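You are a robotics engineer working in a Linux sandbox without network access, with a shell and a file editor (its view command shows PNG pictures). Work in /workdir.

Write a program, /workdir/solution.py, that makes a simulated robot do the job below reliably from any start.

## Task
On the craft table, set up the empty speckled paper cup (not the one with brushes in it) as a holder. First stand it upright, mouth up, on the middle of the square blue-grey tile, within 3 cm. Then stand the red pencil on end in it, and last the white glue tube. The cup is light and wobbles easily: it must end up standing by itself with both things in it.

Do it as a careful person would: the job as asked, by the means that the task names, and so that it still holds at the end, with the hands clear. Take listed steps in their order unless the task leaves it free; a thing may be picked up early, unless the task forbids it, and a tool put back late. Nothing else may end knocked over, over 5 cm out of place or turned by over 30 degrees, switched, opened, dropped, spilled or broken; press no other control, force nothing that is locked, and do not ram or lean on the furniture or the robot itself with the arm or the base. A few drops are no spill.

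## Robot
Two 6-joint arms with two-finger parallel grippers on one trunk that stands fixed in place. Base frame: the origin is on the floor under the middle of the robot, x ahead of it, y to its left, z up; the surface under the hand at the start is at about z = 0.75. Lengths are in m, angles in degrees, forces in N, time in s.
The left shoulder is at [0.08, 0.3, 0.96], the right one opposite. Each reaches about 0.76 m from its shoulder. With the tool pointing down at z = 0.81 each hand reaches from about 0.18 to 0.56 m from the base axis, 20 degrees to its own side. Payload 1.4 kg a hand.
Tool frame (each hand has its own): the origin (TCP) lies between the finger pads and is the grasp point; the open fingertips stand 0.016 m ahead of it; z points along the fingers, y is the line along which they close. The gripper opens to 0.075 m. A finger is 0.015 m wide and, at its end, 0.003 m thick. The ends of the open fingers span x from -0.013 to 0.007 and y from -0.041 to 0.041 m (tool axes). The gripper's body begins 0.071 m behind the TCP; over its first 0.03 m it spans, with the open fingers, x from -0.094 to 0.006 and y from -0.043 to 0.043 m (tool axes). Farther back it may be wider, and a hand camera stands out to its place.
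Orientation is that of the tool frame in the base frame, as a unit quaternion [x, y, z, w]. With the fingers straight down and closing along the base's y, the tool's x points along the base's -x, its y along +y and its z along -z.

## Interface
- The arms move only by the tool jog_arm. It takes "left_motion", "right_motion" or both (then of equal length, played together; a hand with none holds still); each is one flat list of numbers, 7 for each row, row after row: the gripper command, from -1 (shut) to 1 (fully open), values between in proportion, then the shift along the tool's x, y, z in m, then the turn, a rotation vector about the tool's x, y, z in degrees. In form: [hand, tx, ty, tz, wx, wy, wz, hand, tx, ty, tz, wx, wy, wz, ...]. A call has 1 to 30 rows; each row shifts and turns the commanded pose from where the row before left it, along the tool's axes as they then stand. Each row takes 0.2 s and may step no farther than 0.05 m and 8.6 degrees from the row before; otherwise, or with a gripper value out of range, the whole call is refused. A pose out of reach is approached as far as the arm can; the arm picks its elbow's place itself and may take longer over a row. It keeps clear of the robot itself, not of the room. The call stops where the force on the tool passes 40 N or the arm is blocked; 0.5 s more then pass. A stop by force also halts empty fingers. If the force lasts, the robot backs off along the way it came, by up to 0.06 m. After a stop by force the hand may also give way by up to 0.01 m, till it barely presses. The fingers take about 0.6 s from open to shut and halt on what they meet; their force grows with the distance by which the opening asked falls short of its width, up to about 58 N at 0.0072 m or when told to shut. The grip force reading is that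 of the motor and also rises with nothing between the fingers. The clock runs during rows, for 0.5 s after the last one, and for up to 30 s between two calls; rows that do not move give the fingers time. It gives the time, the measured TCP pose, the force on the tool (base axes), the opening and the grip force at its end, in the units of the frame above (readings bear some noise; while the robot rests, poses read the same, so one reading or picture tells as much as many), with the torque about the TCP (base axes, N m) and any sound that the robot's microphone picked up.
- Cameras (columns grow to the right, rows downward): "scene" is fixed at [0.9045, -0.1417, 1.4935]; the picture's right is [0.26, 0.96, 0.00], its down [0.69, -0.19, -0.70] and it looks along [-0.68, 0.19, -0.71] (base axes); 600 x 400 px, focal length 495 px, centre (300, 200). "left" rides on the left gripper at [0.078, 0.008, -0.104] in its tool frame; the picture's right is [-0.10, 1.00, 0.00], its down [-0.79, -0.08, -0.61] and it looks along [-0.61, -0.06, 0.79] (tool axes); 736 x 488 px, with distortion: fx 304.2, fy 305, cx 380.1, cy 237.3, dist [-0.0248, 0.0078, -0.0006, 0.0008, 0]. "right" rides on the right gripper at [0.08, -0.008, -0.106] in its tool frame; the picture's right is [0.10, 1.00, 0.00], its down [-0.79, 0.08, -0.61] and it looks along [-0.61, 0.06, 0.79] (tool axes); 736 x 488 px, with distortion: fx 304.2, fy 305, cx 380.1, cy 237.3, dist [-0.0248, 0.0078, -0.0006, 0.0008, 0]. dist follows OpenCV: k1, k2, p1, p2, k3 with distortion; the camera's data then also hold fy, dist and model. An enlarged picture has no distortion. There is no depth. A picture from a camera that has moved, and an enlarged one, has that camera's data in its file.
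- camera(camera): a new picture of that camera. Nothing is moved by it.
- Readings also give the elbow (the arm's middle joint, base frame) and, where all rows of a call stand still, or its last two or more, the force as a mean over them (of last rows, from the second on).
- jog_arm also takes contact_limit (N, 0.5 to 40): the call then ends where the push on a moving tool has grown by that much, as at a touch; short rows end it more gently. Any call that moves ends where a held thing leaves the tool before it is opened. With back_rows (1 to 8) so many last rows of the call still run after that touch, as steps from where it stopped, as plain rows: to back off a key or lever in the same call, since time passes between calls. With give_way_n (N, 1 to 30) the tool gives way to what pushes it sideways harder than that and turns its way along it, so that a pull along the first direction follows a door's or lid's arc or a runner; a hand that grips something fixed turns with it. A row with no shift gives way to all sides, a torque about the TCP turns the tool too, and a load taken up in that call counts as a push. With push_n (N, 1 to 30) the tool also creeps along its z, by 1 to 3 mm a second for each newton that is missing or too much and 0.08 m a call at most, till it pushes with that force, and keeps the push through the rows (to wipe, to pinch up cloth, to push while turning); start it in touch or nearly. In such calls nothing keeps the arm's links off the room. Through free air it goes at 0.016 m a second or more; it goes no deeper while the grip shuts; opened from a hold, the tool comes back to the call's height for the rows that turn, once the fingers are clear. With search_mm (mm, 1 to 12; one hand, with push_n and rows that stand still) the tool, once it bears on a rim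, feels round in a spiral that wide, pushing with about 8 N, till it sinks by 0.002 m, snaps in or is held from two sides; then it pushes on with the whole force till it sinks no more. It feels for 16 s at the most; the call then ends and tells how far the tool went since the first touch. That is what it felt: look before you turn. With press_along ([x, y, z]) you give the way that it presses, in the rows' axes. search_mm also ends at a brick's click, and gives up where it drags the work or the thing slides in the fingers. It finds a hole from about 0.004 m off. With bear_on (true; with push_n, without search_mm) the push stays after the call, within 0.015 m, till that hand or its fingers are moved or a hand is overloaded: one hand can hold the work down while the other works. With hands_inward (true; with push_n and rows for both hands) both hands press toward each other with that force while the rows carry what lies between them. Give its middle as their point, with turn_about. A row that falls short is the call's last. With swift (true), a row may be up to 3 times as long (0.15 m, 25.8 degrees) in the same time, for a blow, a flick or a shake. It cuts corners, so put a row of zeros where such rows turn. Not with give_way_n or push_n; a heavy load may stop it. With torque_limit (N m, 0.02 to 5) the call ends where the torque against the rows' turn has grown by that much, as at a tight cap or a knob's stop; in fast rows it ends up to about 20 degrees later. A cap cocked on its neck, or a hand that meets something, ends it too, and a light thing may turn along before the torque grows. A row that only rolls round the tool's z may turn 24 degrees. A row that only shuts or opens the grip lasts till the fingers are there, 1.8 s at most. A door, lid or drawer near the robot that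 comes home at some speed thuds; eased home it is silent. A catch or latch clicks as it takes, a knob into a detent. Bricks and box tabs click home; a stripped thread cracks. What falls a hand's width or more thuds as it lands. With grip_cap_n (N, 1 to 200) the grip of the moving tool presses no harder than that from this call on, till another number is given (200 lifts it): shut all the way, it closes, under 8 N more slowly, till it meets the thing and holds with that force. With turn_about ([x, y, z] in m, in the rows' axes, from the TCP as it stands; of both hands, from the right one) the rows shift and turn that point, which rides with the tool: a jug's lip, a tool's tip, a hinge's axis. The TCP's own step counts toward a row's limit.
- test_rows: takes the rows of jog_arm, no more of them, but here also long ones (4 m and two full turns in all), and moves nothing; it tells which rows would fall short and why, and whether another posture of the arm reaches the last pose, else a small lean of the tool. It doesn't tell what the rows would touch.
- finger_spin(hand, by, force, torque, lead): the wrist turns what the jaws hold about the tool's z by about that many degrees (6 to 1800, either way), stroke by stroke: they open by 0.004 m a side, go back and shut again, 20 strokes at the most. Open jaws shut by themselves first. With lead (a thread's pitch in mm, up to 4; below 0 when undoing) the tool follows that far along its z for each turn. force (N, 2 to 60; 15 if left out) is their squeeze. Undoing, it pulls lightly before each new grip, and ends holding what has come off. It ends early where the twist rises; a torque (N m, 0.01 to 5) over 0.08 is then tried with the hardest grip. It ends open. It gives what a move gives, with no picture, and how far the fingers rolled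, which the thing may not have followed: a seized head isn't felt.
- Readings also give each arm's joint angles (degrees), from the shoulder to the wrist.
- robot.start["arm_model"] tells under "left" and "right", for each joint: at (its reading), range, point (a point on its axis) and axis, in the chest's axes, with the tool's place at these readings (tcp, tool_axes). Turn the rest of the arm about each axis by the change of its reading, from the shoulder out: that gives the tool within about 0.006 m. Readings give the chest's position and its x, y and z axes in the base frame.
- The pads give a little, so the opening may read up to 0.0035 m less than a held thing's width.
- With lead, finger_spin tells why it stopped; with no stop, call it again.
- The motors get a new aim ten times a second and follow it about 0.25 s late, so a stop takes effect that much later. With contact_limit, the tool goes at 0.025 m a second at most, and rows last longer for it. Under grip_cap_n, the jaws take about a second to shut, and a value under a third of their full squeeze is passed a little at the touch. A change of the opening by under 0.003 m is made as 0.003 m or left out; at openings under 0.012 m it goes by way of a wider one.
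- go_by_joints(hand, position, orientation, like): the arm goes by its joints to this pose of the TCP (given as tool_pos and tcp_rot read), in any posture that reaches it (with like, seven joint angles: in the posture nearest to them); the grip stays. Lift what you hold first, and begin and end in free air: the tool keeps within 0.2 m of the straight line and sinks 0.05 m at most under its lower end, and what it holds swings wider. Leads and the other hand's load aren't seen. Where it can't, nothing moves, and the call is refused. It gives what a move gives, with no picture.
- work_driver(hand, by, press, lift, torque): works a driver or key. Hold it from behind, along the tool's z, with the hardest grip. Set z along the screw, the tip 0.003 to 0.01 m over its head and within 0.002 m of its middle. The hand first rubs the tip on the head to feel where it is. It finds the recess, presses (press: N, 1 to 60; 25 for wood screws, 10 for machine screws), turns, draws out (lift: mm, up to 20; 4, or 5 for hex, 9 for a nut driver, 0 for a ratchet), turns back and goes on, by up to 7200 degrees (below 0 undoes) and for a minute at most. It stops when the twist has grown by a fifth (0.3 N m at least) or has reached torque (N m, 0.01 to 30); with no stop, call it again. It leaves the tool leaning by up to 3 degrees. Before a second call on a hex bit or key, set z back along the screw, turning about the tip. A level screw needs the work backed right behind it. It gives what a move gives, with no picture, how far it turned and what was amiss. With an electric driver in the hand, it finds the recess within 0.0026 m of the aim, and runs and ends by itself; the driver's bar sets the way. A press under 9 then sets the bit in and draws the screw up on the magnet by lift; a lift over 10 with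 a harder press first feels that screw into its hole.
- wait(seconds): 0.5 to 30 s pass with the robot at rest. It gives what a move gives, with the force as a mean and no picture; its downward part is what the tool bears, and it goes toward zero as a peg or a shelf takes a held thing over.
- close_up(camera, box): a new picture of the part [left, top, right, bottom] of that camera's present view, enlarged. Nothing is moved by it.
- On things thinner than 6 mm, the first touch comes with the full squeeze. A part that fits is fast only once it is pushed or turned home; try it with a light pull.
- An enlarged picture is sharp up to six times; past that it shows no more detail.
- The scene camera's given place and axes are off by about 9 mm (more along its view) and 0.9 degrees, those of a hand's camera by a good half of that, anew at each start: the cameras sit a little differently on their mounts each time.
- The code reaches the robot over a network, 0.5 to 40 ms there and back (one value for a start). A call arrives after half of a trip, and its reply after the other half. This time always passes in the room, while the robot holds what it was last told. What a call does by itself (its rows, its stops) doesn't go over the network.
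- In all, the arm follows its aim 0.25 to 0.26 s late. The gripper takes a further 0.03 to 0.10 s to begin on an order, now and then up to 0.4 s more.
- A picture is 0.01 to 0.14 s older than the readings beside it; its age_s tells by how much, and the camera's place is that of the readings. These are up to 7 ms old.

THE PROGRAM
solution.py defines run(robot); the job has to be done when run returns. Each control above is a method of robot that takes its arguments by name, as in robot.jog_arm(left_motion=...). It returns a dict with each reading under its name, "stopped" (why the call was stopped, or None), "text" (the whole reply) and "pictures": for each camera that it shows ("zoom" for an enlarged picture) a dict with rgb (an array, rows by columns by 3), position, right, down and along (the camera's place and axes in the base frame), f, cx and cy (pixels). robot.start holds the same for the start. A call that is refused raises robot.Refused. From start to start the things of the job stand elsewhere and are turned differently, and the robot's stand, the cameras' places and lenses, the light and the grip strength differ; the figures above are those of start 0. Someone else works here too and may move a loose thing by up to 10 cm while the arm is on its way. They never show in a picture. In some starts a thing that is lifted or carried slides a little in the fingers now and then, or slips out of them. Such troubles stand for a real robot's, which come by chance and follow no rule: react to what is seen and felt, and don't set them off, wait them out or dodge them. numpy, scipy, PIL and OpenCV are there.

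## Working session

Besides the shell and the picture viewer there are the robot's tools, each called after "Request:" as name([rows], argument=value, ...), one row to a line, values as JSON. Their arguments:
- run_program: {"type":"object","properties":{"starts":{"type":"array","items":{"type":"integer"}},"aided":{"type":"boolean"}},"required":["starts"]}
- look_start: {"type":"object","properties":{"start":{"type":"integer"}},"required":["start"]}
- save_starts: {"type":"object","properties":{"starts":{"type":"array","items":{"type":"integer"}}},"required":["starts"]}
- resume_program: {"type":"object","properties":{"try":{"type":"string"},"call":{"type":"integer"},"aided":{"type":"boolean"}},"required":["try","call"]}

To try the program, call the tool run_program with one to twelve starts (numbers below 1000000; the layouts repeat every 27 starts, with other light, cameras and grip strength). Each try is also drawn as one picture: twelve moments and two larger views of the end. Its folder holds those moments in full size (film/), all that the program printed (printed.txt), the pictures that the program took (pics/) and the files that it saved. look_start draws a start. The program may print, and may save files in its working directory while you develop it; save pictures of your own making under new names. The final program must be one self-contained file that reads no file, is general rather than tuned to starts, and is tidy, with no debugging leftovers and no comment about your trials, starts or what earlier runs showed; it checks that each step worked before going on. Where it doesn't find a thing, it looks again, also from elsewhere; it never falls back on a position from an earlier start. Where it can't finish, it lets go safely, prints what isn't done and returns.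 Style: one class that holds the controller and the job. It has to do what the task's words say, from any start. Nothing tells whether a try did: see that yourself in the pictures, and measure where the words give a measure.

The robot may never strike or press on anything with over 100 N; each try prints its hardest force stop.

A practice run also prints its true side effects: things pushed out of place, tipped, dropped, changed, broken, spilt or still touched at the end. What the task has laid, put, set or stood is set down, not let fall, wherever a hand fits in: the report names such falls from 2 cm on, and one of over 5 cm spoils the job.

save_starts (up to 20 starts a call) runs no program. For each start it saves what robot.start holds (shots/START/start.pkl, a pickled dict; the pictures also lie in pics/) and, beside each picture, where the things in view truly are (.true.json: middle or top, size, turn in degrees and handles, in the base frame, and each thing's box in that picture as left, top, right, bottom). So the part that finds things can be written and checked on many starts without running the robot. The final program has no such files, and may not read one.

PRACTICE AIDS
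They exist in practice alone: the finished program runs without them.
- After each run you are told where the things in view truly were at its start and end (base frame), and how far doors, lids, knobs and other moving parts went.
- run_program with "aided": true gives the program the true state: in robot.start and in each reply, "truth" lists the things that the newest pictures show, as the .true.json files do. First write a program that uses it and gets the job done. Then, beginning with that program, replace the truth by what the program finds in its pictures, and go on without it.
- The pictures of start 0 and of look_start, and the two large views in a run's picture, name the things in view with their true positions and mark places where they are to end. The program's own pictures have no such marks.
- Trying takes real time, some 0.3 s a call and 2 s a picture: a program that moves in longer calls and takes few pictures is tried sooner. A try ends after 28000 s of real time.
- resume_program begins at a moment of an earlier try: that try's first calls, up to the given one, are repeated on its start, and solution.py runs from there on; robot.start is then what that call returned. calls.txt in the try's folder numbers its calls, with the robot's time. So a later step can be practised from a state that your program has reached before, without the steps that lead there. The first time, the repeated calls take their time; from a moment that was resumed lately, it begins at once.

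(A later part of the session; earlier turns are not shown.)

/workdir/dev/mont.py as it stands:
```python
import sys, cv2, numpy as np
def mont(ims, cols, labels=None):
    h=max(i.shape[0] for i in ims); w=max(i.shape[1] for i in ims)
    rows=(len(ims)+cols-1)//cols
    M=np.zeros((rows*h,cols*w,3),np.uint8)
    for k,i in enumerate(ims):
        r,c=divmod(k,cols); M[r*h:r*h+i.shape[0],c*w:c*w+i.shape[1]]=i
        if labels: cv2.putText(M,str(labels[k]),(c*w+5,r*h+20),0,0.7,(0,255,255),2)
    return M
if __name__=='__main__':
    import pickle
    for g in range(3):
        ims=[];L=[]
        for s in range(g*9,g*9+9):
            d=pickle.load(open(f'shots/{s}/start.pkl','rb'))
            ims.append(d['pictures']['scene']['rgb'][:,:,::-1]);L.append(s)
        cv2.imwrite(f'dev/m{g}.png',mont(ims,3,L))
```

View /workdir/dev/m1.png

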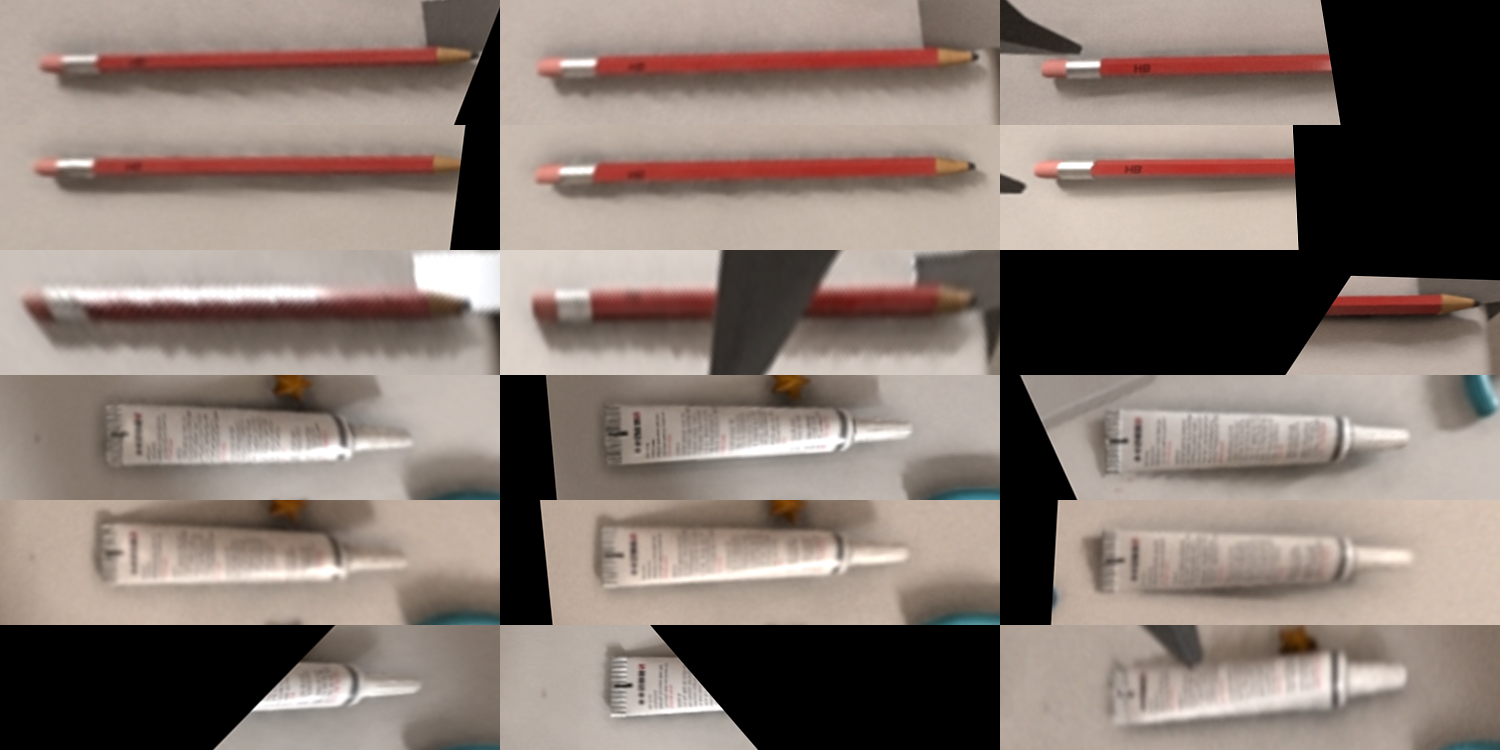

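View /workdir/dev/m0.png

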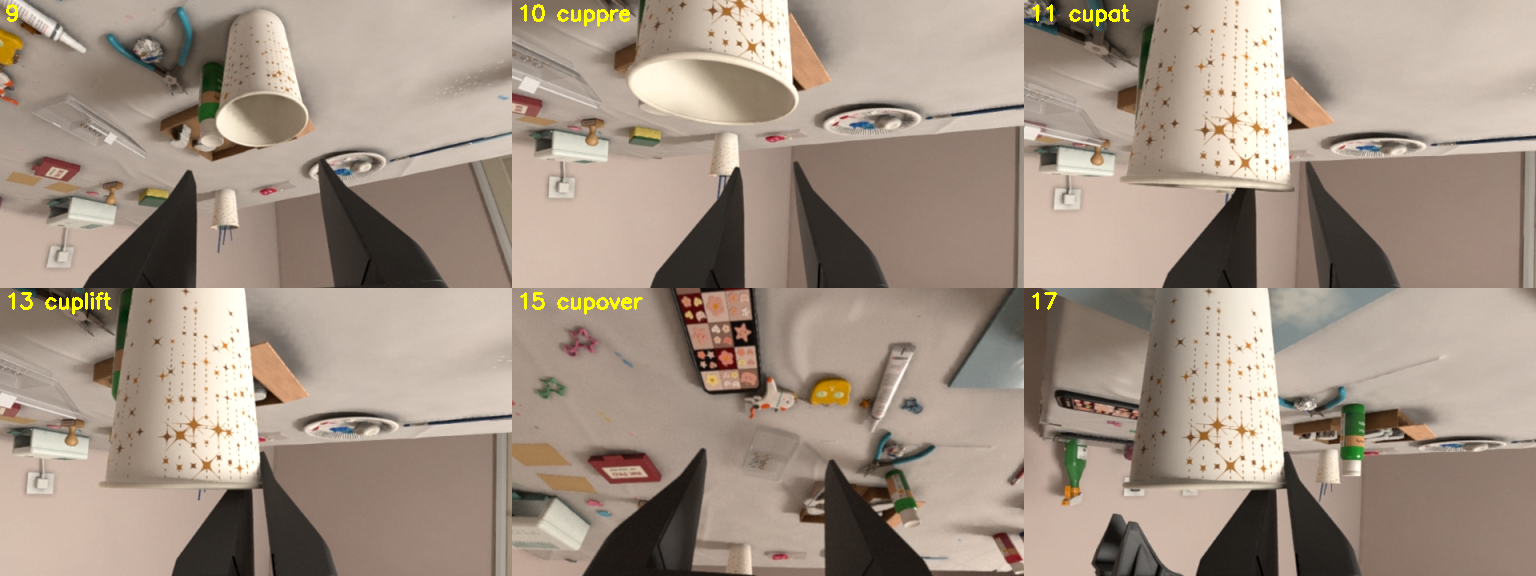

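```bash
cd /workdir; ls; ls dev runs; cat dev/p1.py
```

```text
dev
pics
runs
shots
solution.py
start0
dev:
a.py
cal1.pkl
cal1.py
cal2.py
cal3.pkl
cal3.py
cal4.py
cal5.py
cal6.py
cam.py
kin.py
lib.py
m0.png
m1.png
m2.png
mm.py
mont.py
p1.py
p2.py
p3.py
sh.py
t1.py
t1_1.pkl
t1_12.pkl
t1_19.pkl
t1_23.pkl
t2.py
t3.py
t4.py
truth.py
vis.py
x1.py
x2.py

runs:
003_start1
004_start1
005_start1
005_start12
005_start19
005_start23
006_start1
007_start10
007_start2
007_start3
008_start1
008_start3
009_start1
009_start3
"""Stand the speckled paper cup on the tile, then the pencil and the glue tube in the cup.

Poses are 4 x 4 matrices, lengths metres, angles degrees (rotation vectors and joints: radians).
"""
from types import SimpleNamespace

import cv2
import numpy as np
from scipy import ndimage
from scipy.optimize import least_squares
from scipy.spatial.transform import Rotation

X, Y, Z = np.eye(3)
DEGREE = np.pi / 180
HANDS = ("left", "right")
JOINTS = [0, 1, 3, 4, 5, 6]  # those of the seven readings that move

TABLE = 0.75
TILE_SIDE, TILE_THICK = 0.15, 0.006
CUP_HEIGHT, CUP_FLOOR = 0.113, 0.009
PAD = np.array([0.001, 0, 0.011])  # where a thin thing lies between the fingertips

OPEN = 0.075
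# A hand camera's place and rotation vector in the tool frame.
MOUNT = {"left": ([0.0797, 0.008, -0.106], [-28.46, -31.41, 91.77]),
         "right": ([0.0797, -0.008, -0.106], [-30.53, -27.73, 81.10])}
# A finger's edges as (x, thickness, z) in the tool frame: along its back to the tip, then along its flare.
FINGER = np.array([[7, 24, -56], [7, 19, -37], [7, 14, -25], [7, 9, -13], [7, 5, 0], [7, 2.5, 16], [7, 0, 16],
                   [-2, 0, 16], [-12, 0, 9], [-19, 0, 3], [-29, 0, -13], [-39, 0, -28], [-90, 0, -50]]) / 1000
# Expected errors: of an arm's six joints, its base, its camera's place and turn; of the scene camera.
ARM_SPREAD = np.r_[np.array([0.3, 0.3, 0.3, 3.5, 2, 2]) * DEGREE, 0.002, 0.002, 0.003,
                   0.005, 0.005, 0.007, np.full(3, 0.5 * DEGREE)]
SCENE_SPREAD = np.r_[0.008, 0.008, 0.015, np.full(3, 0.8 * DEGREE)]
# The views of the tile that an arm is calibrated on: distance, tilt, heading, roll.
CALIBRATION_VIEWS = [(0.25, 25, 0, 0), (0.17, 15, 15, -80), (0.17, 15, -15, 80), (0.19, 45, 0, 0)]
SAG = np.array([0, 0.7, 0, 3.5, 2.6, 0]) * DEGREE  # each joint's give per metre of the hand's lever


# ---------------------------------------------------------------- geometry

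def unit(vector):
    return vector / (np.linalg.norm(vector, axis=-1, keepdims=True) + 1e-12)


def shift(vector):
    vector = np.asarray(vector, float)
    pose = np.zeros(vector.shape[:-1] + (4, 4)) + np.eye(4)
    pose[..., :3, 3] = vector
    return pose


def turn(vector):
    vector = np.asarray(vector, float)
    pose = np.zeros(vector.shape[:-1] + (4, 4)) + np.eye(4)
    pose[..., :3, :3] = Rotation.from_rotvec(vector.reshape(-1, 3)).as_matrix().reshape(vector.shape + (3,))
    return pose


def about(axis, degrees):
    return turn(np.radians(degrees)[..., None] * axis)


def nudge(six):
    return shift(six[..., :3]) @ turn(six[..., 3:])


def rotation_vector(pose):
    return Rotation.from_matrix(pose[..., :3, :3].reshape(-1, 3, 3)).as_rotvec().reshape(pose.shape[:-2] + (3,))


def place(pose):
    return pose[..., :3, 3]


def carry(pose, points):
    """Points (n, 3) given in a pose's frame, in the frame outside it."""
    return points @ np.swapaxes(pose[..., :3, :3], -1, -2) + pose[..., None, :3, 3]


def pointing(position, heading, tilt, roll=0.0):
    """The tool pose that leans from straight down toward a heading, with its camera below."""
    return shift(position) @ about(Z, heading) @ about(Y, 180.0 - tilt) @ about(Z, roll)


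def heading_of(vector):
    return np.degrees(np.arctan2(vector[..., 1], vector[..., 0]))


def grid(*axes):
    """Every combination of the values, as one flat array for each axis."""
    return [values.ravel().astype(float) for values in np.meshgrid(*axes, indexing="ij")]


def finger(width, side):
    return (FINGER + Y * width / 2) * [1, side, 1]


# ---------------------------------------------------------------- pictures

def read_picture(picture):
    """A view: an undistorted picture as brightness and two colour ratios, which shadows hardly change."""
    lens = np.array([[picture["f"], 0, picture["cx"]], [0, picture.get("fy", picture["f"]), picture["cy"]], [0, 0, 1.0]])
    rgb = picture["rgb"]
    if picture.get("dist") is not None:
        rgb = cv2.undistort(rgb, lens, np.array(picture["dist"], float))
    log = np.log(cv2.GaussianBlur(rgb.astype(np.float32), (0, 0), 0.8) + 12)
    return SimpleNamespace(lens=lens, rgb=rgb, light=log.mean(2), red=log[..., 0] - log[..., 1],
                           blue=cv2.GaussianBlur(log[..., 2] - log[..., 0], (0, 0), 0.7))


def project(lens, eye, points):
    seen = (points - place(eye)) @ eye[:3, :3]
    return seen[..., :2] / np.maximum(seen[..., 2:], 1e-3) * lens.diagonal()[:2] + lens[:2, 2]


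def sample(image, pixels):
    return ndimage.map_coordinates(image, [pixels[..., 1], pixels[..., 0]], order=1, cval=np.nan)


def from_above(view, image, xs, ys, z):
    """The image laid out on a level plane; NaN where the camera does not see it."""
    points = np.stack(np.meshgrid(xs, ys, [z], indexing="ij"), -1)[:, :, 0]
    return sample(image + view.hidden, project(view.lens, view.eye, points))


def fingertip_pixels(views, mount):
    """Where a hand's camera sees its two open fingertips."""
    light, lens, tips = np.mean([view.light for view in views], 0), views[0].lens, []
    for side in (-1, 1):
        outline = project(lens, mount, finger(OPEN, side))
        corner = outline[6].round().astype(int) - [20, 10]
        shape = np.ones((8 * 40, 8 * 40), np.float32)
        cv2.fillPoly(shape, [((outline - corner + 0.5) * 8).astype(np.int32)], 0)
        shape = cv2.GaussianBlur(cv2.resize(shape, (40, 40), interpolation=cv2.INTER_AREA), (0, 0), 1.0)
        window = light[corner[1] - 32:corner[1] + 72, corner[0] - 32:corner[0] + 72]
        match = sum(cv2.matchTemplate(np.gradient(window, axis=axis), np.gradient(shape, axis=axis), cv2.TM_CCORR)
                    for axis in (0, 1))
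        best = cv2.minMaxLoc(cv2.resize(match, None, fx=8, fy=8, interpolation=cv2.INTER_CUBIC))[3]
        tips.append(outline[6] + (np.array(best) + 0.5) / 8 - 0.5 - 32)
    return np.array(tips)


def tile_outline(eye):
    """Points round the tile's top with their tangents and outward directions, in its own frame."""
    angle, along = grid(np.arange(4) * 90, np.linspace(-0.068, 0.068, 24))
    outward, tangent = about(Z, angle)[:, :3, 0], about(Z, angle)[:, :3, 1]
    return outward * TILE_SIDE / 2 + tangent * along[:, None], tangent, outward


def tile_edge(view, pose, points, pixels, normal):
    """How much each pixel looks like the edge of the tile's top; its side may show below that."""
    side = (project(view.lens, view.eye, points - Z * TILE_THICK) - project(view.lens, view.eye, points))[:, None]
    side = np.maximum((side * normal).sum(-1, keepdims=True), 0)
    beyond = sample(view.blue, pixels + (side + 1.2) * normal)
    blue = sample(view.blue, pixels - 1.2 * normal) - beyond
    foot = sample(view.blue, pixels + (side - 1.2) * normal) - beyond
    step = np.abs(sample(view.light, pixels - normal) - sample(view.light, pixels + normal)) * (blue > 0.02)
    with_side = np.minimum(blue, 0.2) + 0.5 * np.clip(foot, -0.1, 0.1) + 0.5 * np.minimum(step, 0.4)
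    return np.where(side[..., 0] > 1.5, with_side, np.minimum(blue, 0.4) + 0.3 * step) / 0.05


def find_edges(view, thing, pose, reach):
    """The thing's edges in a view, within reach (pixels) of where the pose puts them."""
    own, tangent, outward = thing.outline(place(np.linalg.inv(pose) @ view.eye))
    middle, ahead, outside = (project(view.lens, view.eye, carry(pose, own + 0.001 * step))
                              for step in (0, tangent, outward))
    normal = unit(ahead - middle)[:, ::-1] * [1, -1]
    normal *= np.sign(((outside - middle) * normal).sum(1, keepdims=True))
    offsets = np.arange(-reach, reach + 0.01, 0.25)
    pixels = middle[:, None] + offsets[:, None] * normal[:, None]
    score = thing.edge(view, pose, carry(pose, own), pixels, normal[:, None]) + sample(view.hidden, pixels)
    seen = ~np.isnan(score).any(1)
    score = ndimage.uniform_filter1d(np.nan_to_num(score), 3, axis=0)
    best = score.argmax(1)
    good = seen & (score.max(1) > 1) & (best > 0) & (best < len(offsets) - 1)
    return SimpleNamespace(view=view, own=own[good], pixels=pixels[good, best[good]], normal=normal[good],
                           seen=seen.sum(), of=len(seen))


def edge_misses(edges, eye, pose):
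    return ((project(edges.view.lens, eye, carry(pose, edges.own)) - edges.pixels) * edges.normal).sum(1)


def fit_outline(views, thing, pose, spread, reaches=(6, 3, 2)):
    """Move a pose, about as far as the spread allows in its own axes, till the outline lies on the edges."""
    change = np.zeros(6)
    for reach in reaches:
        found = [find_edges(view, thing, pose @ nudge(change * spread), reach) for view in views]

        def misses(change):
            return np.concatenate([edge_misses(edges, edges.view.eye, pose @ nudge(change * spread)) for edges in found])

        change = least_squares(lambda change: np.r_[misses(change) * 5 / reach, change], change, loss="cauchy").x
    hits = (np.abs(misses(change)) < 1.2).sum()
    return SimpleNamespace(pose=pose @ nudge(change * spread), edges=found, hits=hits,
                           share=hits / max(sum(edges.seen for edges in found), 1))


def search_tile(view, xs, ys):
    """The likeliest pose of a blue square on the table, with a score up to 1."""
    blue, light = (from_above(view, image, xs, ys, TABLE + TILE_THICK) for image in (view.blue, view.light))
    cloth = light >= np.nanmedian(light)
    blue = np.clip((blue - np.median(blue[cloth])) / 0.12, 0, 1) * (light > np.median(light[cloth]) - 1)
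    ticks = np.arange(-41, 42) * (xs[1] - xs[0])
    around = np.stack(np.meshgrid(ticks, ticks, indexing="ij"), -1)
    scores = []
    for yaw in range(0, 90, 3):
        out = np.abs(around @ about(Z, yaw)[:2, :2]).max(-1) - TILE_SIDE / 2
        inner, outer = (out > -0.018) & (out < 0), (out > 0.002) & (out < 0.014)
        scores.append(cv2.filter2D(np.nan_to_num(blue), -1, inner / inner.sum() - outer / outer.sum(),
                                   borderType=cv2.BORDER_CONSTANT))
    turned, i, j = np.unravel_index(np.argmax(scores), np.shape(scores))
    return shift([xs[i], ys[j], TABLE + TILE_THICK]) @ about(Z, 3 * turned), np.max(scores)


def plain_cloth(view):
    """Where a view shows nothing but bare, smooth table cloth."""
    seen = view.hidden == 0
    bright = seen & (view.light > np.percentile(view.light[seen], 60))
    red, blue = (cv2.GaussianBlur(image - np.median(image[bright]), (0, 0), 1.5) for image in (view.red, view.blue))
    slope = np.hypot(*np.gradient(cv2.GaussianBlur(view.light, (0, 0), 1.0)))
    plain = seen & (np.hypot(red, blue / 1.5) < 0.05) & (slope < 0.022) & (view.light > np.median(view.light[bright]) - 0.7)
    plain = cv2.morphologyEx(plain.astype(np.uint8), cv2.MORPH_OPEN, cv2.getStructuringElement(cv2.MORPH_ELLIPSE, (5, 5)))
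    _, labels, stats, _ = cv2.connectedComponentsWithStats(plain, connectivity=4)
    return plain * (stats[labels, cv2.CC_STAT_AREA] > 2500).astype(np.float32)


# ---------------------------------------------------------------- the things

def skin(thing, rings=12, around=12):
    """Points on a thing's surface. Its frame has the origin at its foot and z along its axis."""
    z, angle = grid(np.linspace(0, thing.length, rings), np.arange(around) * 2 * np.pi / around)
    return np.c_[radius(thing, z, 1) * np.cos(angle), radius(thing, z, 2) * np.sin(angle), z]


def radius(thing, z, column=2):
    return np.interp(z, thing.shape[:, 0], thing.shape[:, column])


def lying(thing, x, y, heading):
    """The pose of a thing that lies on the table with its middle at x, y and its top toward the heading."""
    middle = np.stack(np.broadcast_arrays(x, y, TABLE + thing.rest[0]), -1)
    return shift(middle) @ about(Z, heading) @ about(Y, 90 + thing.rest[1]) @ shift(-Z * thing.length / 2)


def hold(height, lean, twist=0.0, flip=0.0):
    """The tool's pose in a thing's frame when it grips it at that height, the fingers leaning toward its foot."""
    return shift(Z * np.asarray(height)[..., None]) @ about(Z, twist) @ about(Y, 90.0 + lean) @ about(Z, flip) @ shift(-PAD)


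def cup_gap(cup, points):
    """How far points are from the cup's wall."""
    own = (points - place(cup)) @ cup[:3, :3]
    height = np.clip(own[..., 2], 0, CUP_HEIGHT)
    return np.hypot(np.hypot(own[..., 0], own[..., 1]) - radius(CUP, height), own[..., 2] - height)


# shape: rows of height and the two half-widths; rest: the height of its middle and its slope when it lies.
TILE = SimpleNamespace(name="tile", outline=tile_outline, edge=tile_edge)
CUP = SimpleNamespace(name="paper cup", length=CUP_HEIGHT, shape=np.array([[0, 29, 29], [113, 40, 40]]) / 1000,
                      rest=(0.035, -6.0))
PENCIL = SimpleNamespace(name="pencil", length=0.172, shape=np.array([[0, 4, 4], [172, 4, 4]]) / 1000,
                         rest=(0.0036, 0.0), opening=0.03, squeeze=20, heights=(0.135, 0.145), middles=(0.05, 0.086, 0.122))
TUBE = SimpleNamespace(name="glue tube", length=0.112, rest=(0.006, -4.0), opening=0.026, squeeze=12,
                       shape=np.array([[0, 1, 12], [86, 8.5, 8.5], [90, 5, 5], [112, 4, 4]]) / 1000,
                       heights=(0.1,), middles=(0.06, 0.07))


# ---------------------------------------------------------------- the robot and its job

class CupHolder:
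    """Calibrates the arms and cameras on the tile, then does the job step by step."""

    def __init__(self, robot):
        self.robot, self.reading = robot, robot.start
        self.arms = {hand: self.read_arm(robot.start["arm_model"][hand]) for hand in HANDS}
        self.errors = {"left": np.zeros(15), "right": np.zeros(15), "scene": np.zeros(6)}
        self.opening = dict.fromkeys(HANDS, OPEN)
        self.tile = None

    # ------------------------------------------------------------ kinematics

    def read_arm(self, model):
        chest = shift(self.reading["chest position"])
        return SimpleNamespace(
            home=np.radians(model["at"])[JOINTS], limits=np.radians(model["range"])[JOINTS].T,
            points=carry(chest, np.array(model["point"])[JOINTS]), axes=unit(np.array(model["axis"])[JOINTS]),
            tool=chest @ shift(model["tcp"]) @ turn(Rotation.from_matrix(np.transpose(model["tool_axes"])).as_rotvec()))

    def joints(self, hand):
        return np.radians(self.reading[hand + "_joint angles"])[JOINTS]

    def chain(self, hand, joints):
        """The tool's pose as the motors read it, and each joint's point and axis."""
        arm, link, points, axes = self.arms[hand], shift(np.zeros(joints.shape[:-1] + (3,))), [], []
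        for i, (point, axis) in enumerate(zip(arm.points, arm.axes)):
            points.append(link[..., :3, :3] @ point + place(link))
            axes.append(link[..., :3, :3] @ axis)
            link = link @ shift(point) @ turn(axis * (joints - arm.home)[..., i, None]) @ shift(-point)
        return link @ arm.tool, np.stack(points, -2), np.stack(axes, -2)

    def tool(self, hand, joints=None):
        """The tool's true pose: the readings corrected for the joints' offsets and sag."""
        arm, errors = self.arms[hand], self.errors[hand]
        joints = self.joints(hand) if joints is None else joints
        pose, points, axes = self.chain(hand, joints)
        lever = (np.cross(carry(pose, np.array([[-0.044, 0, -0.11]])) - points, -Z) * axes).sum(-1)
        zeroed = place(arm.tool) - place(self.chain(hand, arm.home + errors[:6] * [0, 0, 0, 1, 1, 1])[0])
        return shift(zeroed + errors[6:9]) @ self.chain(hand, joints + errors[:6] + SAG * lever)[0]

    def solve(self, hand, poses):
        """The joint readings that bring the tool to the poses, and their margin (degrees; below 0 out of reach)."""
        arm = self.arms[hand]
        joints = np.zeros(poses.shape[:-2] + (6,)) + arm.home
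        for step in range(24):
            _, points, axes = self.chain(hand, joints)
            now = self.tool(hand, joints)
            miss = np.concatenate([place(poses) - place(now), 0.2 * rotation_vector(poses @ np.linalg.inv(now))], -1)
            rates = np.concatenate([np.cross(axes, place(now)[..., None, :] - points), 0.2 * axes], -1)
            change = np.linalg.solve(rates @ np.swapaxes(rates, -1, -2) + 2e-4 * np.eye(6), rates @ miss[..., None])[..., 0]
            change /= np.maximum(np.abs(change).max(-1, keepdims=True) / 0.4, 1)
            joints = np.clip(joints + change, *arm.limits)
        margin = np.minimum(joints - arm.limits[0], arm.limits[1] - joints).min(-1) / DEGREE
        return joints, np.where(np.linalg.norm(miss, axis=-1) < 0.001, margin, -1)

    def mount(self, hand):
        position, degrees = MOUNT[hand]
        return shift(position) @ nudge(self.errors[hand][9:]) @ turn(np.radians(degrees))

    def eye(self, view):
        if view.camera == "scene":
            return view.given @ nudge(self.errors["scene"])
        return self.tool(view.camera, view.joints) @ self.mount(view.camera)

    # ------------------------------------------------------------ looking

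    def make_view(self, camera, picture):
        view = read_picture(picture)
        view.camera, view.given = camera, shift(picture["position"])
        view.given[:3, :3] = Rotation.from_matrix(np.transpose([picture[k] for k in ("right", "down", "along")])).as_matrix()
        covered = (view.rgb.max(2) == 0).astype(np.uint8)
        if camera in HANDS:
            view.joints = self.joints(camera)
            edges = [finger(self.reading[camera + "_width"], side) for side in (-1, 1)]
            palm = np.array([[x, y, -0.05] for x, y in ((0.007, -0.06), (0.007, 0.06), (-0.09, 0.06), (-0.09, -0.06))])
            own = np.zeros_like(covered)
            for part in edges + [palm]:
                cv2.fillPoly(own, [project(view.lens, self.mount(camera), part).astype(np.int32)], 1)
            own[int(project(view.lens, self.mount(camera), palm)[:2, 1].max()):] = 1
            covered |= cv2.distanceTransform(1 - own, cv2.DIST_L2, 3) < (4 if self.errors[camera].any() else 24)
        view.hidden = np.where(covered, np.nan, 0).astype(np.float32)
        view.eye = self.eye(view)
        return view

    def adjust(self, sightings, tips):
        """Find the errors of the arms and cameras that best explain the tile's edges and the fingertips."""
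        spread = np.r_[ARM_SPREAD, ARM_SPREAD, SCENE_SPREAD, 0.05, 0.05, 0.2]
        guess = self.tile

        def misses(scaled):
            values = scaled * spread
            self.errors = {"left": values[:15], "right": values[15:30], "scene": values[30:36]}
            self.tile = guess @ shift([*values[36:38], 0]) @ turn(Z * values[38])
            of_tile = [edge_misses(edges, self.eye(edges.view), self.tile) for edges in sightings]
            of_tips = [(project(lens, self.mount(hand), np.array([finger(OPEN, side)[6] for side in (-1, 1)]))
                        - pixels).ravel() for hand, (lens, pixels) in tips.items()]
            return of_tile, np.concatenate([part / 2 for part in of_tile] + [part * 2 for part in of_tips] + [scaled])

        scaled = least_squares(lambda scaled: misses(scaled)[1], np.zeros(len(spread))).x
        scaled = least_squares(lambda scaled: misses(scaled)[1], scaled, loss="soft_l1", f_scale=2).x
        return max(np.median(np.abs(part)) for part in misses(scaled)[0])
```

```bash
cd /workdir; cat dev/p2.py; cat dev/p3.py; cat dev/x2.py; cat dev/lib.py; cat dev/sh.py
```

```text
    def look(self, camera):
        return self.make_view(camera, self.robot.camera(camera=camera)["pictures"][camera])

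    def azimuth(self, hand, point):
        """The heading of the arm when it reaches for a point."""
        return heading_of(point - self.arms[hand].points[0])

    def look_at(self, hand, target, distance, tilt, heading=0.0, roll=0.0):
        """A view of a point from about that far, or from the nearest pose that the arm reaches."""
        more_tilt, more_distance = grid([0, 8, 16, 24, 32, -8], [0, 0.04, -0.04, 0.08, 0.14])
        poses = pointing(target, self.azimuth(hand, target) + heading, tilt + more_tilt, roll)
        poses = poses @ shift(-Z * (distance + more_distance)[:, None])
        poses = shift(Z * self.lack_of_height(hand, poses)[:, None]) @ poses
        cost = np.abs(more_tilt) / 8 + np.abs(more_distance) / 0.04 + 100 * (self.solve(hand, poses)[1] < 3)
        if cost.min() >= 100:
            return None
        self.travel(hand, poses[cost.argmin()])
        return self.look(hand)

    # ------------------------------------------------------------ moving

    def jog(self, hand, poses, **options):
        """Send the hand through poses, which are given as the motors read them. Tells whether it got through."""
        now, rows = self.chain(hand, self.joints(hand))[0], []
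        for pose in poses:
            step, now = np.linalg.inv(now) @ pose, pose
            rows.append(np.r_[2 * self.opening[hand] / OPEN - 1, place(step), rotation_vector(step) / DEGREE])
        for first in range(0, len(rows), 30):
            self.reading = self.robot.jog_arm(**{hand + "_motion": np.ravel(rows[first:first + 30]).tolist()}, **options)
            if self.reading["stopped"]:
                return False
        return True

    def line(self, hand, start, end, speed):
        """Poses of the tool, as the motors read it, on a straight and gently eased way between two postures."""
        ends = self.chain(hand, np.array([start, end]))[0]
        length = np.linalg.norm(place(ends[1]) - place(ends[0]))
        swing = max(np.abs(end - start).max(), np.linalg.norm(rotation_vector(ends[1] @ np.linalg.inv(ends[0]))))
        rows = int(np.ceil(1.6 * max(length / (0.2 * speed), swing / (5 * DEGREE), 0.6)))
        part = (1 - np.cos(np.pi * np.arange(1, rows + 1) / rows))[:, None] / 2
        poses = self.chain(hand, start + part * (end - start))[0]
        poses[:, :3, 3] = place(ends[0]) + part * (place(ends[1]) - place(ends[0]))
        return poses

    def move(self, hand, goal, speed=0.12, within=0.01, **options):
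        """Go straight to a pose, and make up for the arm's lag till it is within the given distance."""
        joints, margin = self.solve(hand, goal)
        if margin < 0:
            raise RuntimeError(f"the {hand} arm cannot reach the pose it needs")
        for attempt in range(3):
            if not self.jog(hand, self.line(hand, self.joints(hand), joints, speed), **options):
                return False
            if np.linalg.norm(place(self.tool(hand)) - place(goal)) < within:
                break
        return True

    def body(self, hand):
        """Points on the fingers, palm and camera, in the tool frame."""
        fingers = [finger(self.opening[hand], side) for side in (-1, 1)]
        palm = np.transpose(grid([-0.094, -0.044, 0.006], [-0.045, 0, 0.045], [-0.071]))
        camera = np.transpose(grid([-0.016, 0.016], [-0.016, 0.016], [-0.016, 0.016])) + MOUNT[hand][0]
        return np.vstack(fingers + [palm, camera])

    def lack_of_height(self, hand, poses):
        """How far each pose would have to rise for the hand to pass over all that stands on the table."""
        return np.maximum((0.885 - carry(poses, self.body(hand))[..., 2]).max(-1), 0)

    def travel(self, hand, goal, speed=0.2):
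        """Go to a pose by a way that is high enough: up, across and down."""
        start, end = self.joints(hand), self.solve(hand, goal)[0]
        way = self.line(hand, start, end, speed)
        way = np.concatenate([self.chain(hand, start[None])[0], way])
        way = shift(Z * self.lack_of_height(hand, way)[:, None]) @ way
        poses = []
        for here, there in zip([self.chain(hand, start)[0], *way], [*way, self.chain(hand, end)[0]]):
            steps = int(np.linalg.norm(place(there) - place(here)) / (0.2 * speed)) + 1
            poses += [shift((place(here) - place(there)) * k / steps) @ there for k in range(steps - 1, -1, -1)]
        if not self.jog(hand, poses):
            raise RuntimeError(f"the {hand} arm was stopped on its way: {self.reading['stopped']}")
        if np.linalg.norm(place(self.tool(hand)) - place(goal)) > 0.008:
            self.move(hand, goal)

    def park(self, hand):
        self.travel(hand, self.tool(hand, self.arms[hand].home) @ about(Y, -15) @ shift([0, 0, -0.06]))

    def grip(self, hand, opening, **options):
        self.opening[hand] = opening
        self.jog(hand, [self.chain(hand, self.joints(hand))[0]] * 3, **options)
        return self.reading[hand + "_width"]

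    # ------------------------------------------------------------ calibration

    def sight_tile(self, view, near, reach):
        """The tile as one view shows it, whatever the camera's errors; None if it is not in it."""
        ticks = np.arange(-reach - 0.1, reach + 0.1, 0.003)
        pose, score = search_tile(view, near[0] + ticks, near[1] + ticks)
        if self.tile is not None:
            pose = pose @ about(Z, 90 * np.round((heading_of(self.tile[:3, 0]) - heading_of(pose[:3, 0])) / 90))
        reaches = (6, 3, 2) if view.camera == "scene" else (14, 10, 6, 3, 2)
        fit = fit_outline([view], TILE, pose, np.repeat([0.02, 0.1], 3), reaches)
        return fit if score > 0.3 and fit.hits > 45 and fit.share > 0.7 else None

    def calibrate(self):
        scene = self.sight_tile(self.look("scene"), [0.45, 0], 0.3)
        self.tile = shift([*place(scene.pose)[:2], TABLE + TILE_THICK]) @ about(Z, heading_of(scene.pose[:3, 0]))
        sightings, tips = list(scene.edges), {}
        for hand, side in (("right", -1), ("left", 1)):
            views = [self.look_at(hand, place(self.tile), distance, tilt, side * heading, side * roll)
                     for distance, tilt, heading, roll in CALIBRATION_VIEWS]
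            views = [view for view in views if view]
            fits = [self.sight_tile(view, place(self.tile), 0.08) for view in views]
            sightings += [fit.edges[0] for fit in fits if fit]
            tips[hand] = views[0].lens, fingertip_pixels(views, self.mount(hand))
            self.park(hand)
        self.sightings, self.tips = sightings, tips
        self.fit = self.adjust(sightings, tips)

    # ------------------------------------------------------------ planning

    def crowding(self, views, points, known=()):
        """How much each point may be inside something: no view shows bare cloth, or a known thing, behind it."""
        free = np.zeros(points.shape[:-1])
        for view in views:
            plain = plain_cloth(view)
            for outline in known:
                hull = cv2.convexHull(project(view.lens, view.eye, outline).clip(-999, 1999).astype(np.int32))
                cv2.fillConvexPoly(plain, hull, 1)
                cv2.polylines(plain, [hull], True, 1, 9)
            free = np.fmax(free, sample(cv2.GaussianBlur(plain, (0, 0), 2.5), project(view.lens, view.eye, points)))
        return (1 - free) * np.interp(points[..., 2] - TABLE, [0.015, 0.03, 0.1, 0.12], [1, 0.3, 0.15, 0])

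    def hand_cost(self, hand, poses, views, known):
        """How badly the hand fits at each pose among the things on the table."""
        points = carry(poses, self.body(hand))
        cost = self.crowding(views, points, known).sum(-1)
        if self.cup is not None:
            cost += 400 * np.maximum(0.025 - cup_gap(self.cup, points).min(-1), 0)
        return cost

    def reach_cost(self, hand, poses, rise):
        """Nothing for poses that the arm reaches with ease, there and that much higher; much for those it cannot."""
        margin = self.solve(hand, np.stack([poses, shift(Z * rise) @ poses]))[1].min(0)
        return np.interp(margin, [0, 2, 12], [1000, 3, 0])

    def on_table(self, hand, poses):
        """The poses, raised or lowered till the fingertips just touch the table."""
        return shift(Z * (TABLE - carry(poses, self.body(hand))[..., 2].min(-1, keepdims=True))) @ poses

    def grasp_costs(self, hand, poses, holds, views, known):
        grasps = self.on_table(hand, poses[..., None, :, :] @ holds)
        return grasps, self.hand_cost(hand, grasps, views, known) + self.reach_cost(hand, grasps, 0.06)

    def plan_pick(self, hand, thing, pose, views):
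        """The grasp to take a lying thing with and, if it cannot be stood up from that, where to lay it down again."""
        known = [carry(pose, skin(thing))]
        if thing is PENCIL:
            ends = np.array([pose, pose @ shift(Z * thing.length) @ about(X, 180)])
        else:
            ends = pose[None]
        height, lean, twist = grid(thing.heights, [12, 4, -4, -10], [0, -8, 8, -16, 16])
        standing, awkward = hold(height, lean, twist), (12 - lean) / 10 + np.abs(twist) / 10
        grasps, cost = self.grasp_costs(hand, ends, standing, views, known)
        end, best = np.unravel_index((cost + awkward).argmin(), cost.shape)
        direct = SimpleNamespace(cost=cost[end, best] + awkward[best], pose=ends[end], grasp=grasps[end, best], spot=None)
        if direct.cost < 5:
            return direct

        height, lean, side, flip = grid(thing.middles, [-30, -15, 0, 15, 30], [0, -12, 12], [0, 180])
        moving = hold(height, lean, side, flip)
        grasps, cost = self.grasp_costs(hand, pose, moving, views, known)
        cost += np.abs(lean) / 30 + np.abs(side) / 8 + np.abs(height - np.mean(thing.middles)) * 20
        usable = cost.argsort()[:8]
        middle = carry(pose, Z[None] * thing.length / 2)[0]
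        dx, dy, heading = grid(np.arange(-0.16, 0.161, 0.02), np.arange(-0.16, 0.161, 0.02), np.arange(0, 360, 15))
        spots = lying(thing, middle[0] + dx, middle[1] + dy, heading)
        along, across = grid(np.linspace(-0.008, thing.length + 0.008, 14), [-0.018, 0, 0.018])
        room = self.crowding(views, carry(spots, np.c_[0 * along, across, along]), known).sum(-1) + 8 * np.hypot(dx, dy)
        standing = standing[(twist == 0) & (awkward < 1)]
        room += self.hand_cost(hand, self.on_table(hand, spots @ standing[0]), views, known)
        shortlist = room.argsort()[:900]
        room = room[shortlist] + self.grasp_costs(hand, spots[shortlist], standing, [], [])[1].min(-1) * 0 + \
            self.reach_cost(hand, self.on_table(hand, spots[shortlist] @ standing[0]), 0.08)
        shortlist, room = shortlist[room.argsort()[:150]], np.sort(room)[:150]
        total = room[:, None] + cost[usable] + self.grasp_costs(hand, spots[shortlist], moving[usable], views, known)[1]
        spot, best = np.unravel_index(total.argmin(), total.shape)
        detour = SimpleNamespace(cost=total.min(), pose=pose, grasp=grasps[usable[best]], spot=spots[shortlist[spot]])
        return direct if direct.cost < detour.cost + 3 else detour

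import pickle,builtins
OUT=open('out.txt','w')
def print(*a): builtins.print(*a,file=OUT,flush=True)
np.set_printoptions(precision=1,suppress=True,linewidth=190)
LOG=[]
def run(robot):
    J=CupHolder(robot); J.cup=None; T={t['name']:t for t in robot.start['truth']}
    cam=robot.camera
    def look(c,tag=''):
        r=cam(camera=c); t={t['name']:t for t in r['truth']}; T.update(t)
        LOG.append((tag,c,{k:v for k,v in J.reading.items() if k not in('truth','pictures')},r['pictures'][c],t))
        return J.make_view(c,r['pictures'][c])
    J.look=look
    def say(tag,*names):
        print(tag,*[f"{n[:3]} {(np.array(T[n]['centre'])*1e3).round().astype(int)} y{T[n]['yaw']:.0f} t{T[n]['tilt']}" for n in names],J.reading[h+'_width'])
    try:
        J.calibrate(); off=(place(J.tile)-T['work tile']['top'])*[1,1,0]; print('cal',round(J.fit,2),off*1e3)
        h='left'; c=np.array(T['paper cup']['centre'])*[1,1,0]+off+Z*TABLE
        J.look_at(h,c+Z*.08,0.14,25)
        head=J.azimuth(h,c); SL=-6
        G=about(Z,head)@shift([0,0.038,CUP_HEIGHT-0.005])@about(X,SL)@about(Y,130.)
        J.opening[h]=0.032
        J.travel(h,shift(c+Z*.045)@G); look(h,'cuppre'); J.move(h,shift(c)@G,speed=.06,within=.002); look(h,'cupat'); say('at','paper cup')
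        J.grip(h,0,grip_cap_n=12); look(h,'cupshut'); say('shut','paper cup')
        H=np.linalg.inv(shift(c))@J.tool(h)
        J.move(h,shift(c+Z*.025)@H,speed=.05); look(h,'cuplift'); say('lift','paper cup')
        t=place(J.tile); H=about(Z,(J.azimuth(h,t)-head)*.7)@H
        J.move(h,shift(t+Z*.019)@H,speed=.08,within=.003); look(h,'cupover'); look('right','cupover'); look('scene','cupover'); say('over','paper cup')
        J.move(h,shift(t-Z*.001)@H,speed=.03,within=.002); look(h); say('down','paper cup')
        J.grip(h,0.03); look(h); say('open','paper cup')
        J.move(h,shift(t+Z*.06)@H,speed=.08); J.look_at(h,t+Z*.08,0.14,20); say('left','paper cup')
        J.cup=shift(np.array(T['paper cup']['centre'])*[1,1,0]+off+Z*.756)
        for h,thing in (('left',PENCIL),('right',TUBE)):
            n=thing.name
            for k in range(3):
                J.opening[h]=OPEN
                if n not in T: J.look_at(h,np.array([.45,.2 if h=='left' else -.15,.75]),0.22,15)
                c=np.array(T[n]['centre'])+off
                views=[J.look_at(h,c,0.2,15,0,-50),J.look_at(h,c,0.17,5,0,30)]
                c=np.array(T[n]['centre'])+off; say('seen',n)
                pose=lying(thing,c[0],c[1],T[n]['yaw']+(0 if thing is PENCIL else 90))
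                J.opening[h]=thing.opening
                plan=J.plan_pick(h,thing,pose,[v for v in views if v])
                G=np.linalg.inv(plan.pose)@plan.grasp
                print('plan',round(plan.cost,1),place(G)*1e3,G[:3,2]*100,plan.spot is not None and (carry(plan.spot,Z[None]*thing.length/2)*1e3,heading_of(plan.spot[:3,2])))
                J.travel(h,shift(Z*.04)@plan.grasp); look(h,'pre'); J.move(h,shift(Z*.012)@plan.grasp,speed=.06,within=.002)
                J.move(h,plan.grasp,speed=.03); print('z',(J.tool(h)-plan.grasp)[:3,3]*1e3,J.reading[h+'_ft_force'])
                for kk in range(2):
                    J.jog(h,[J.chain(h,J.joints(h))[0]]*5,push_n=2,press_along=(-J.tool(h)[2,:3]).tolist()); print('push',(J.tool(h)-plan.grasp)[:3,3]*1e3,J.reading[h+'_ft_force'],J.reading['stopped'],J.reading['text'][:J.reading['text'].find('t: ')][:200])
                look(h,'at')
                J.grip(h,0,grip_cap_n=thing.squeeze); look(h,'shut'); say('shut',n); print('z',(J.tool(h)-plan.grasp)[:3,3]*1e3,J.reading[h+'_ft_force'],J.reading[h+'_gripper_force'])
                G=np.linalg.inv(plan.pose)@J.tool(h)
                J.move(h,shift(Z*.03)@plan.grasp,speed=.05); look(h,'lift'); say('lift',n)
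                if J.reading[h+'_width']<.002: raise RuntimeError('lost')
                if plan.spot is None: break
                J.move(h,shift(Z*.03)@plan.spot@G,speed=.08,within=.003); look(h,'over'); say('over',n)
                J.move(h,shift(-Z*.002)@plan.spot@G,speed=.04); J.grip(h,thing.opening); J.move(h,shift(Z*.05)@plan.spot@G)
            foot,lean=(0.0,16.) if thing is PENCIL else (-0.008,16.)
            toward,spin=grid(J.azimuth(h,place(J.cup))+np.arange(-30,31,10),np.arange(0,360,10))
            P=J.cup@about(Z,toward)@shift([foot,0,CUP_FLOOR+.001])@about(Y,lean)@about(Z,spin)
            if thing is TUBE: P=shift(-0.005*unit(PD*[1,1,0]))@P
            gap=cup_gap(J.cup,carry(P@G,J.body(h))).min(-1)
            cost=J.reach_cost(h,P@G,0.125)+400*np.maximum(.012-gap,0)+np.abs((P@G)[:,2,1])*5+np.abs(toward-toward.mean())/30
            b=cost.argmin(); P=P[b]; PD=P[:3,2]; print('ins',cost[b].round(1),toward[b].round(),spin[b],gap[b].round(4),np.degrees(J.solve(h,P@G)[0]))
            o='right' if h=='left' else 'left'
            J.look_at(o,place(J.cup)+Z*.13,0.12,45)
            J.travel(h,shift(Z*.125-P[:3,0]*.0)@P@G,speed=.12); look(h,'hover'); look(o,'hover'); look('scene','hover'); say('hover',n,'paper cup')
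            J.move(h,shift(Z*.02)@P@G,speed=.06,within=.002); J.move(h,P@G,speed=.03,within=.002); look(h,'in'); look(o,'in'); say('in',n,'paper cup')
            print('want',(carry(P,Z[None]*thing.length/2)[0]-off)*1e3)
            J.grip(h,J.reading[h+'_width']+0.012); look(h,'rel'); look(o,'rel'); say('rel',n,'paper cup')
            J.move(h,J.tool(h)@shift(-Z*.07),speed=.06); look(h,'back'); look(o,'back'); say('back',n,'paper cup')
            J.move(h,shift(Z*.06)@J.tool(h)); J.opening[h]=OPEN; J.park(h); J.park(o)
    except RuntimeError as e: print('ERR',e)
    pickle.dump((LOG,J.errors,J.tile,off),open('log.pkl','wb'))
import sys,pickle,time,types,glob,os; sys.path.insert(0,'/workdir/dev')
from mont import mont
m=types.ModuleType('m'); exec(compile(''.join(open(f).read() for f in sorted(glob.glob('/workdir/dev/p[0-9].py'))),'all','exec'),m.__dict__); globals().update({k:v for k,v in m.__dict__.items() if k[:2]!='__'})
np.set_printoptions(precision=1,suppress=True,linewidth=190)
def job(s): return CupHolder(SimpleNamespace(start=pickle.load(open(f'/workdir/shots/{s%27 if s>39 else s}/start.pkl','rb'))))
def load(run):
    """job with its calibration, and the logged views (each with .truth, .tag)"""
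    D=pickle.load(open(f'/workdir/runs/{run}/log.pkl','rb')); L,err,tile,off=D[:4]
    J=job(int(run.split('start')[1])); J.errors=err; J.tile=tile; J.off=off; J.cup=None; V=[]
    for tag,c,r,pic,t in L:
        J.reading=r; v=J.make_view(c,pic); v.truth=t; v.tag=tag; v.reading=r; V.append(v)
    return J,V
import sys,pickle,cv2,numpy as np
sys.path.insert(0,'/workdir/dev')
from mont import mont
L=pickle.load(open(f'runs/{sys.argv[1]}/log.pkl','rb'))[0]
if len(sys.argv)==2: print(' '.join(f'{i}:{l[0]}/{l[1][0]}' for i,l in enumerate(L)))
else:
    ims=[cv2.resize(np.clip(L[int(i)][3]['rgb'][:360,60:700,::-1]*1.25,0,255).astype(np.uint8),None,fx=.8,fy=.8,interpolation=cv2.INTER_AREA) for i in sys.argv[2:]]
    cv2.imwrite('dev/m0.png',mont(ims,3,[f'{i} {L[int(i)][0]}' for i in sys.argv[2:]]))
```

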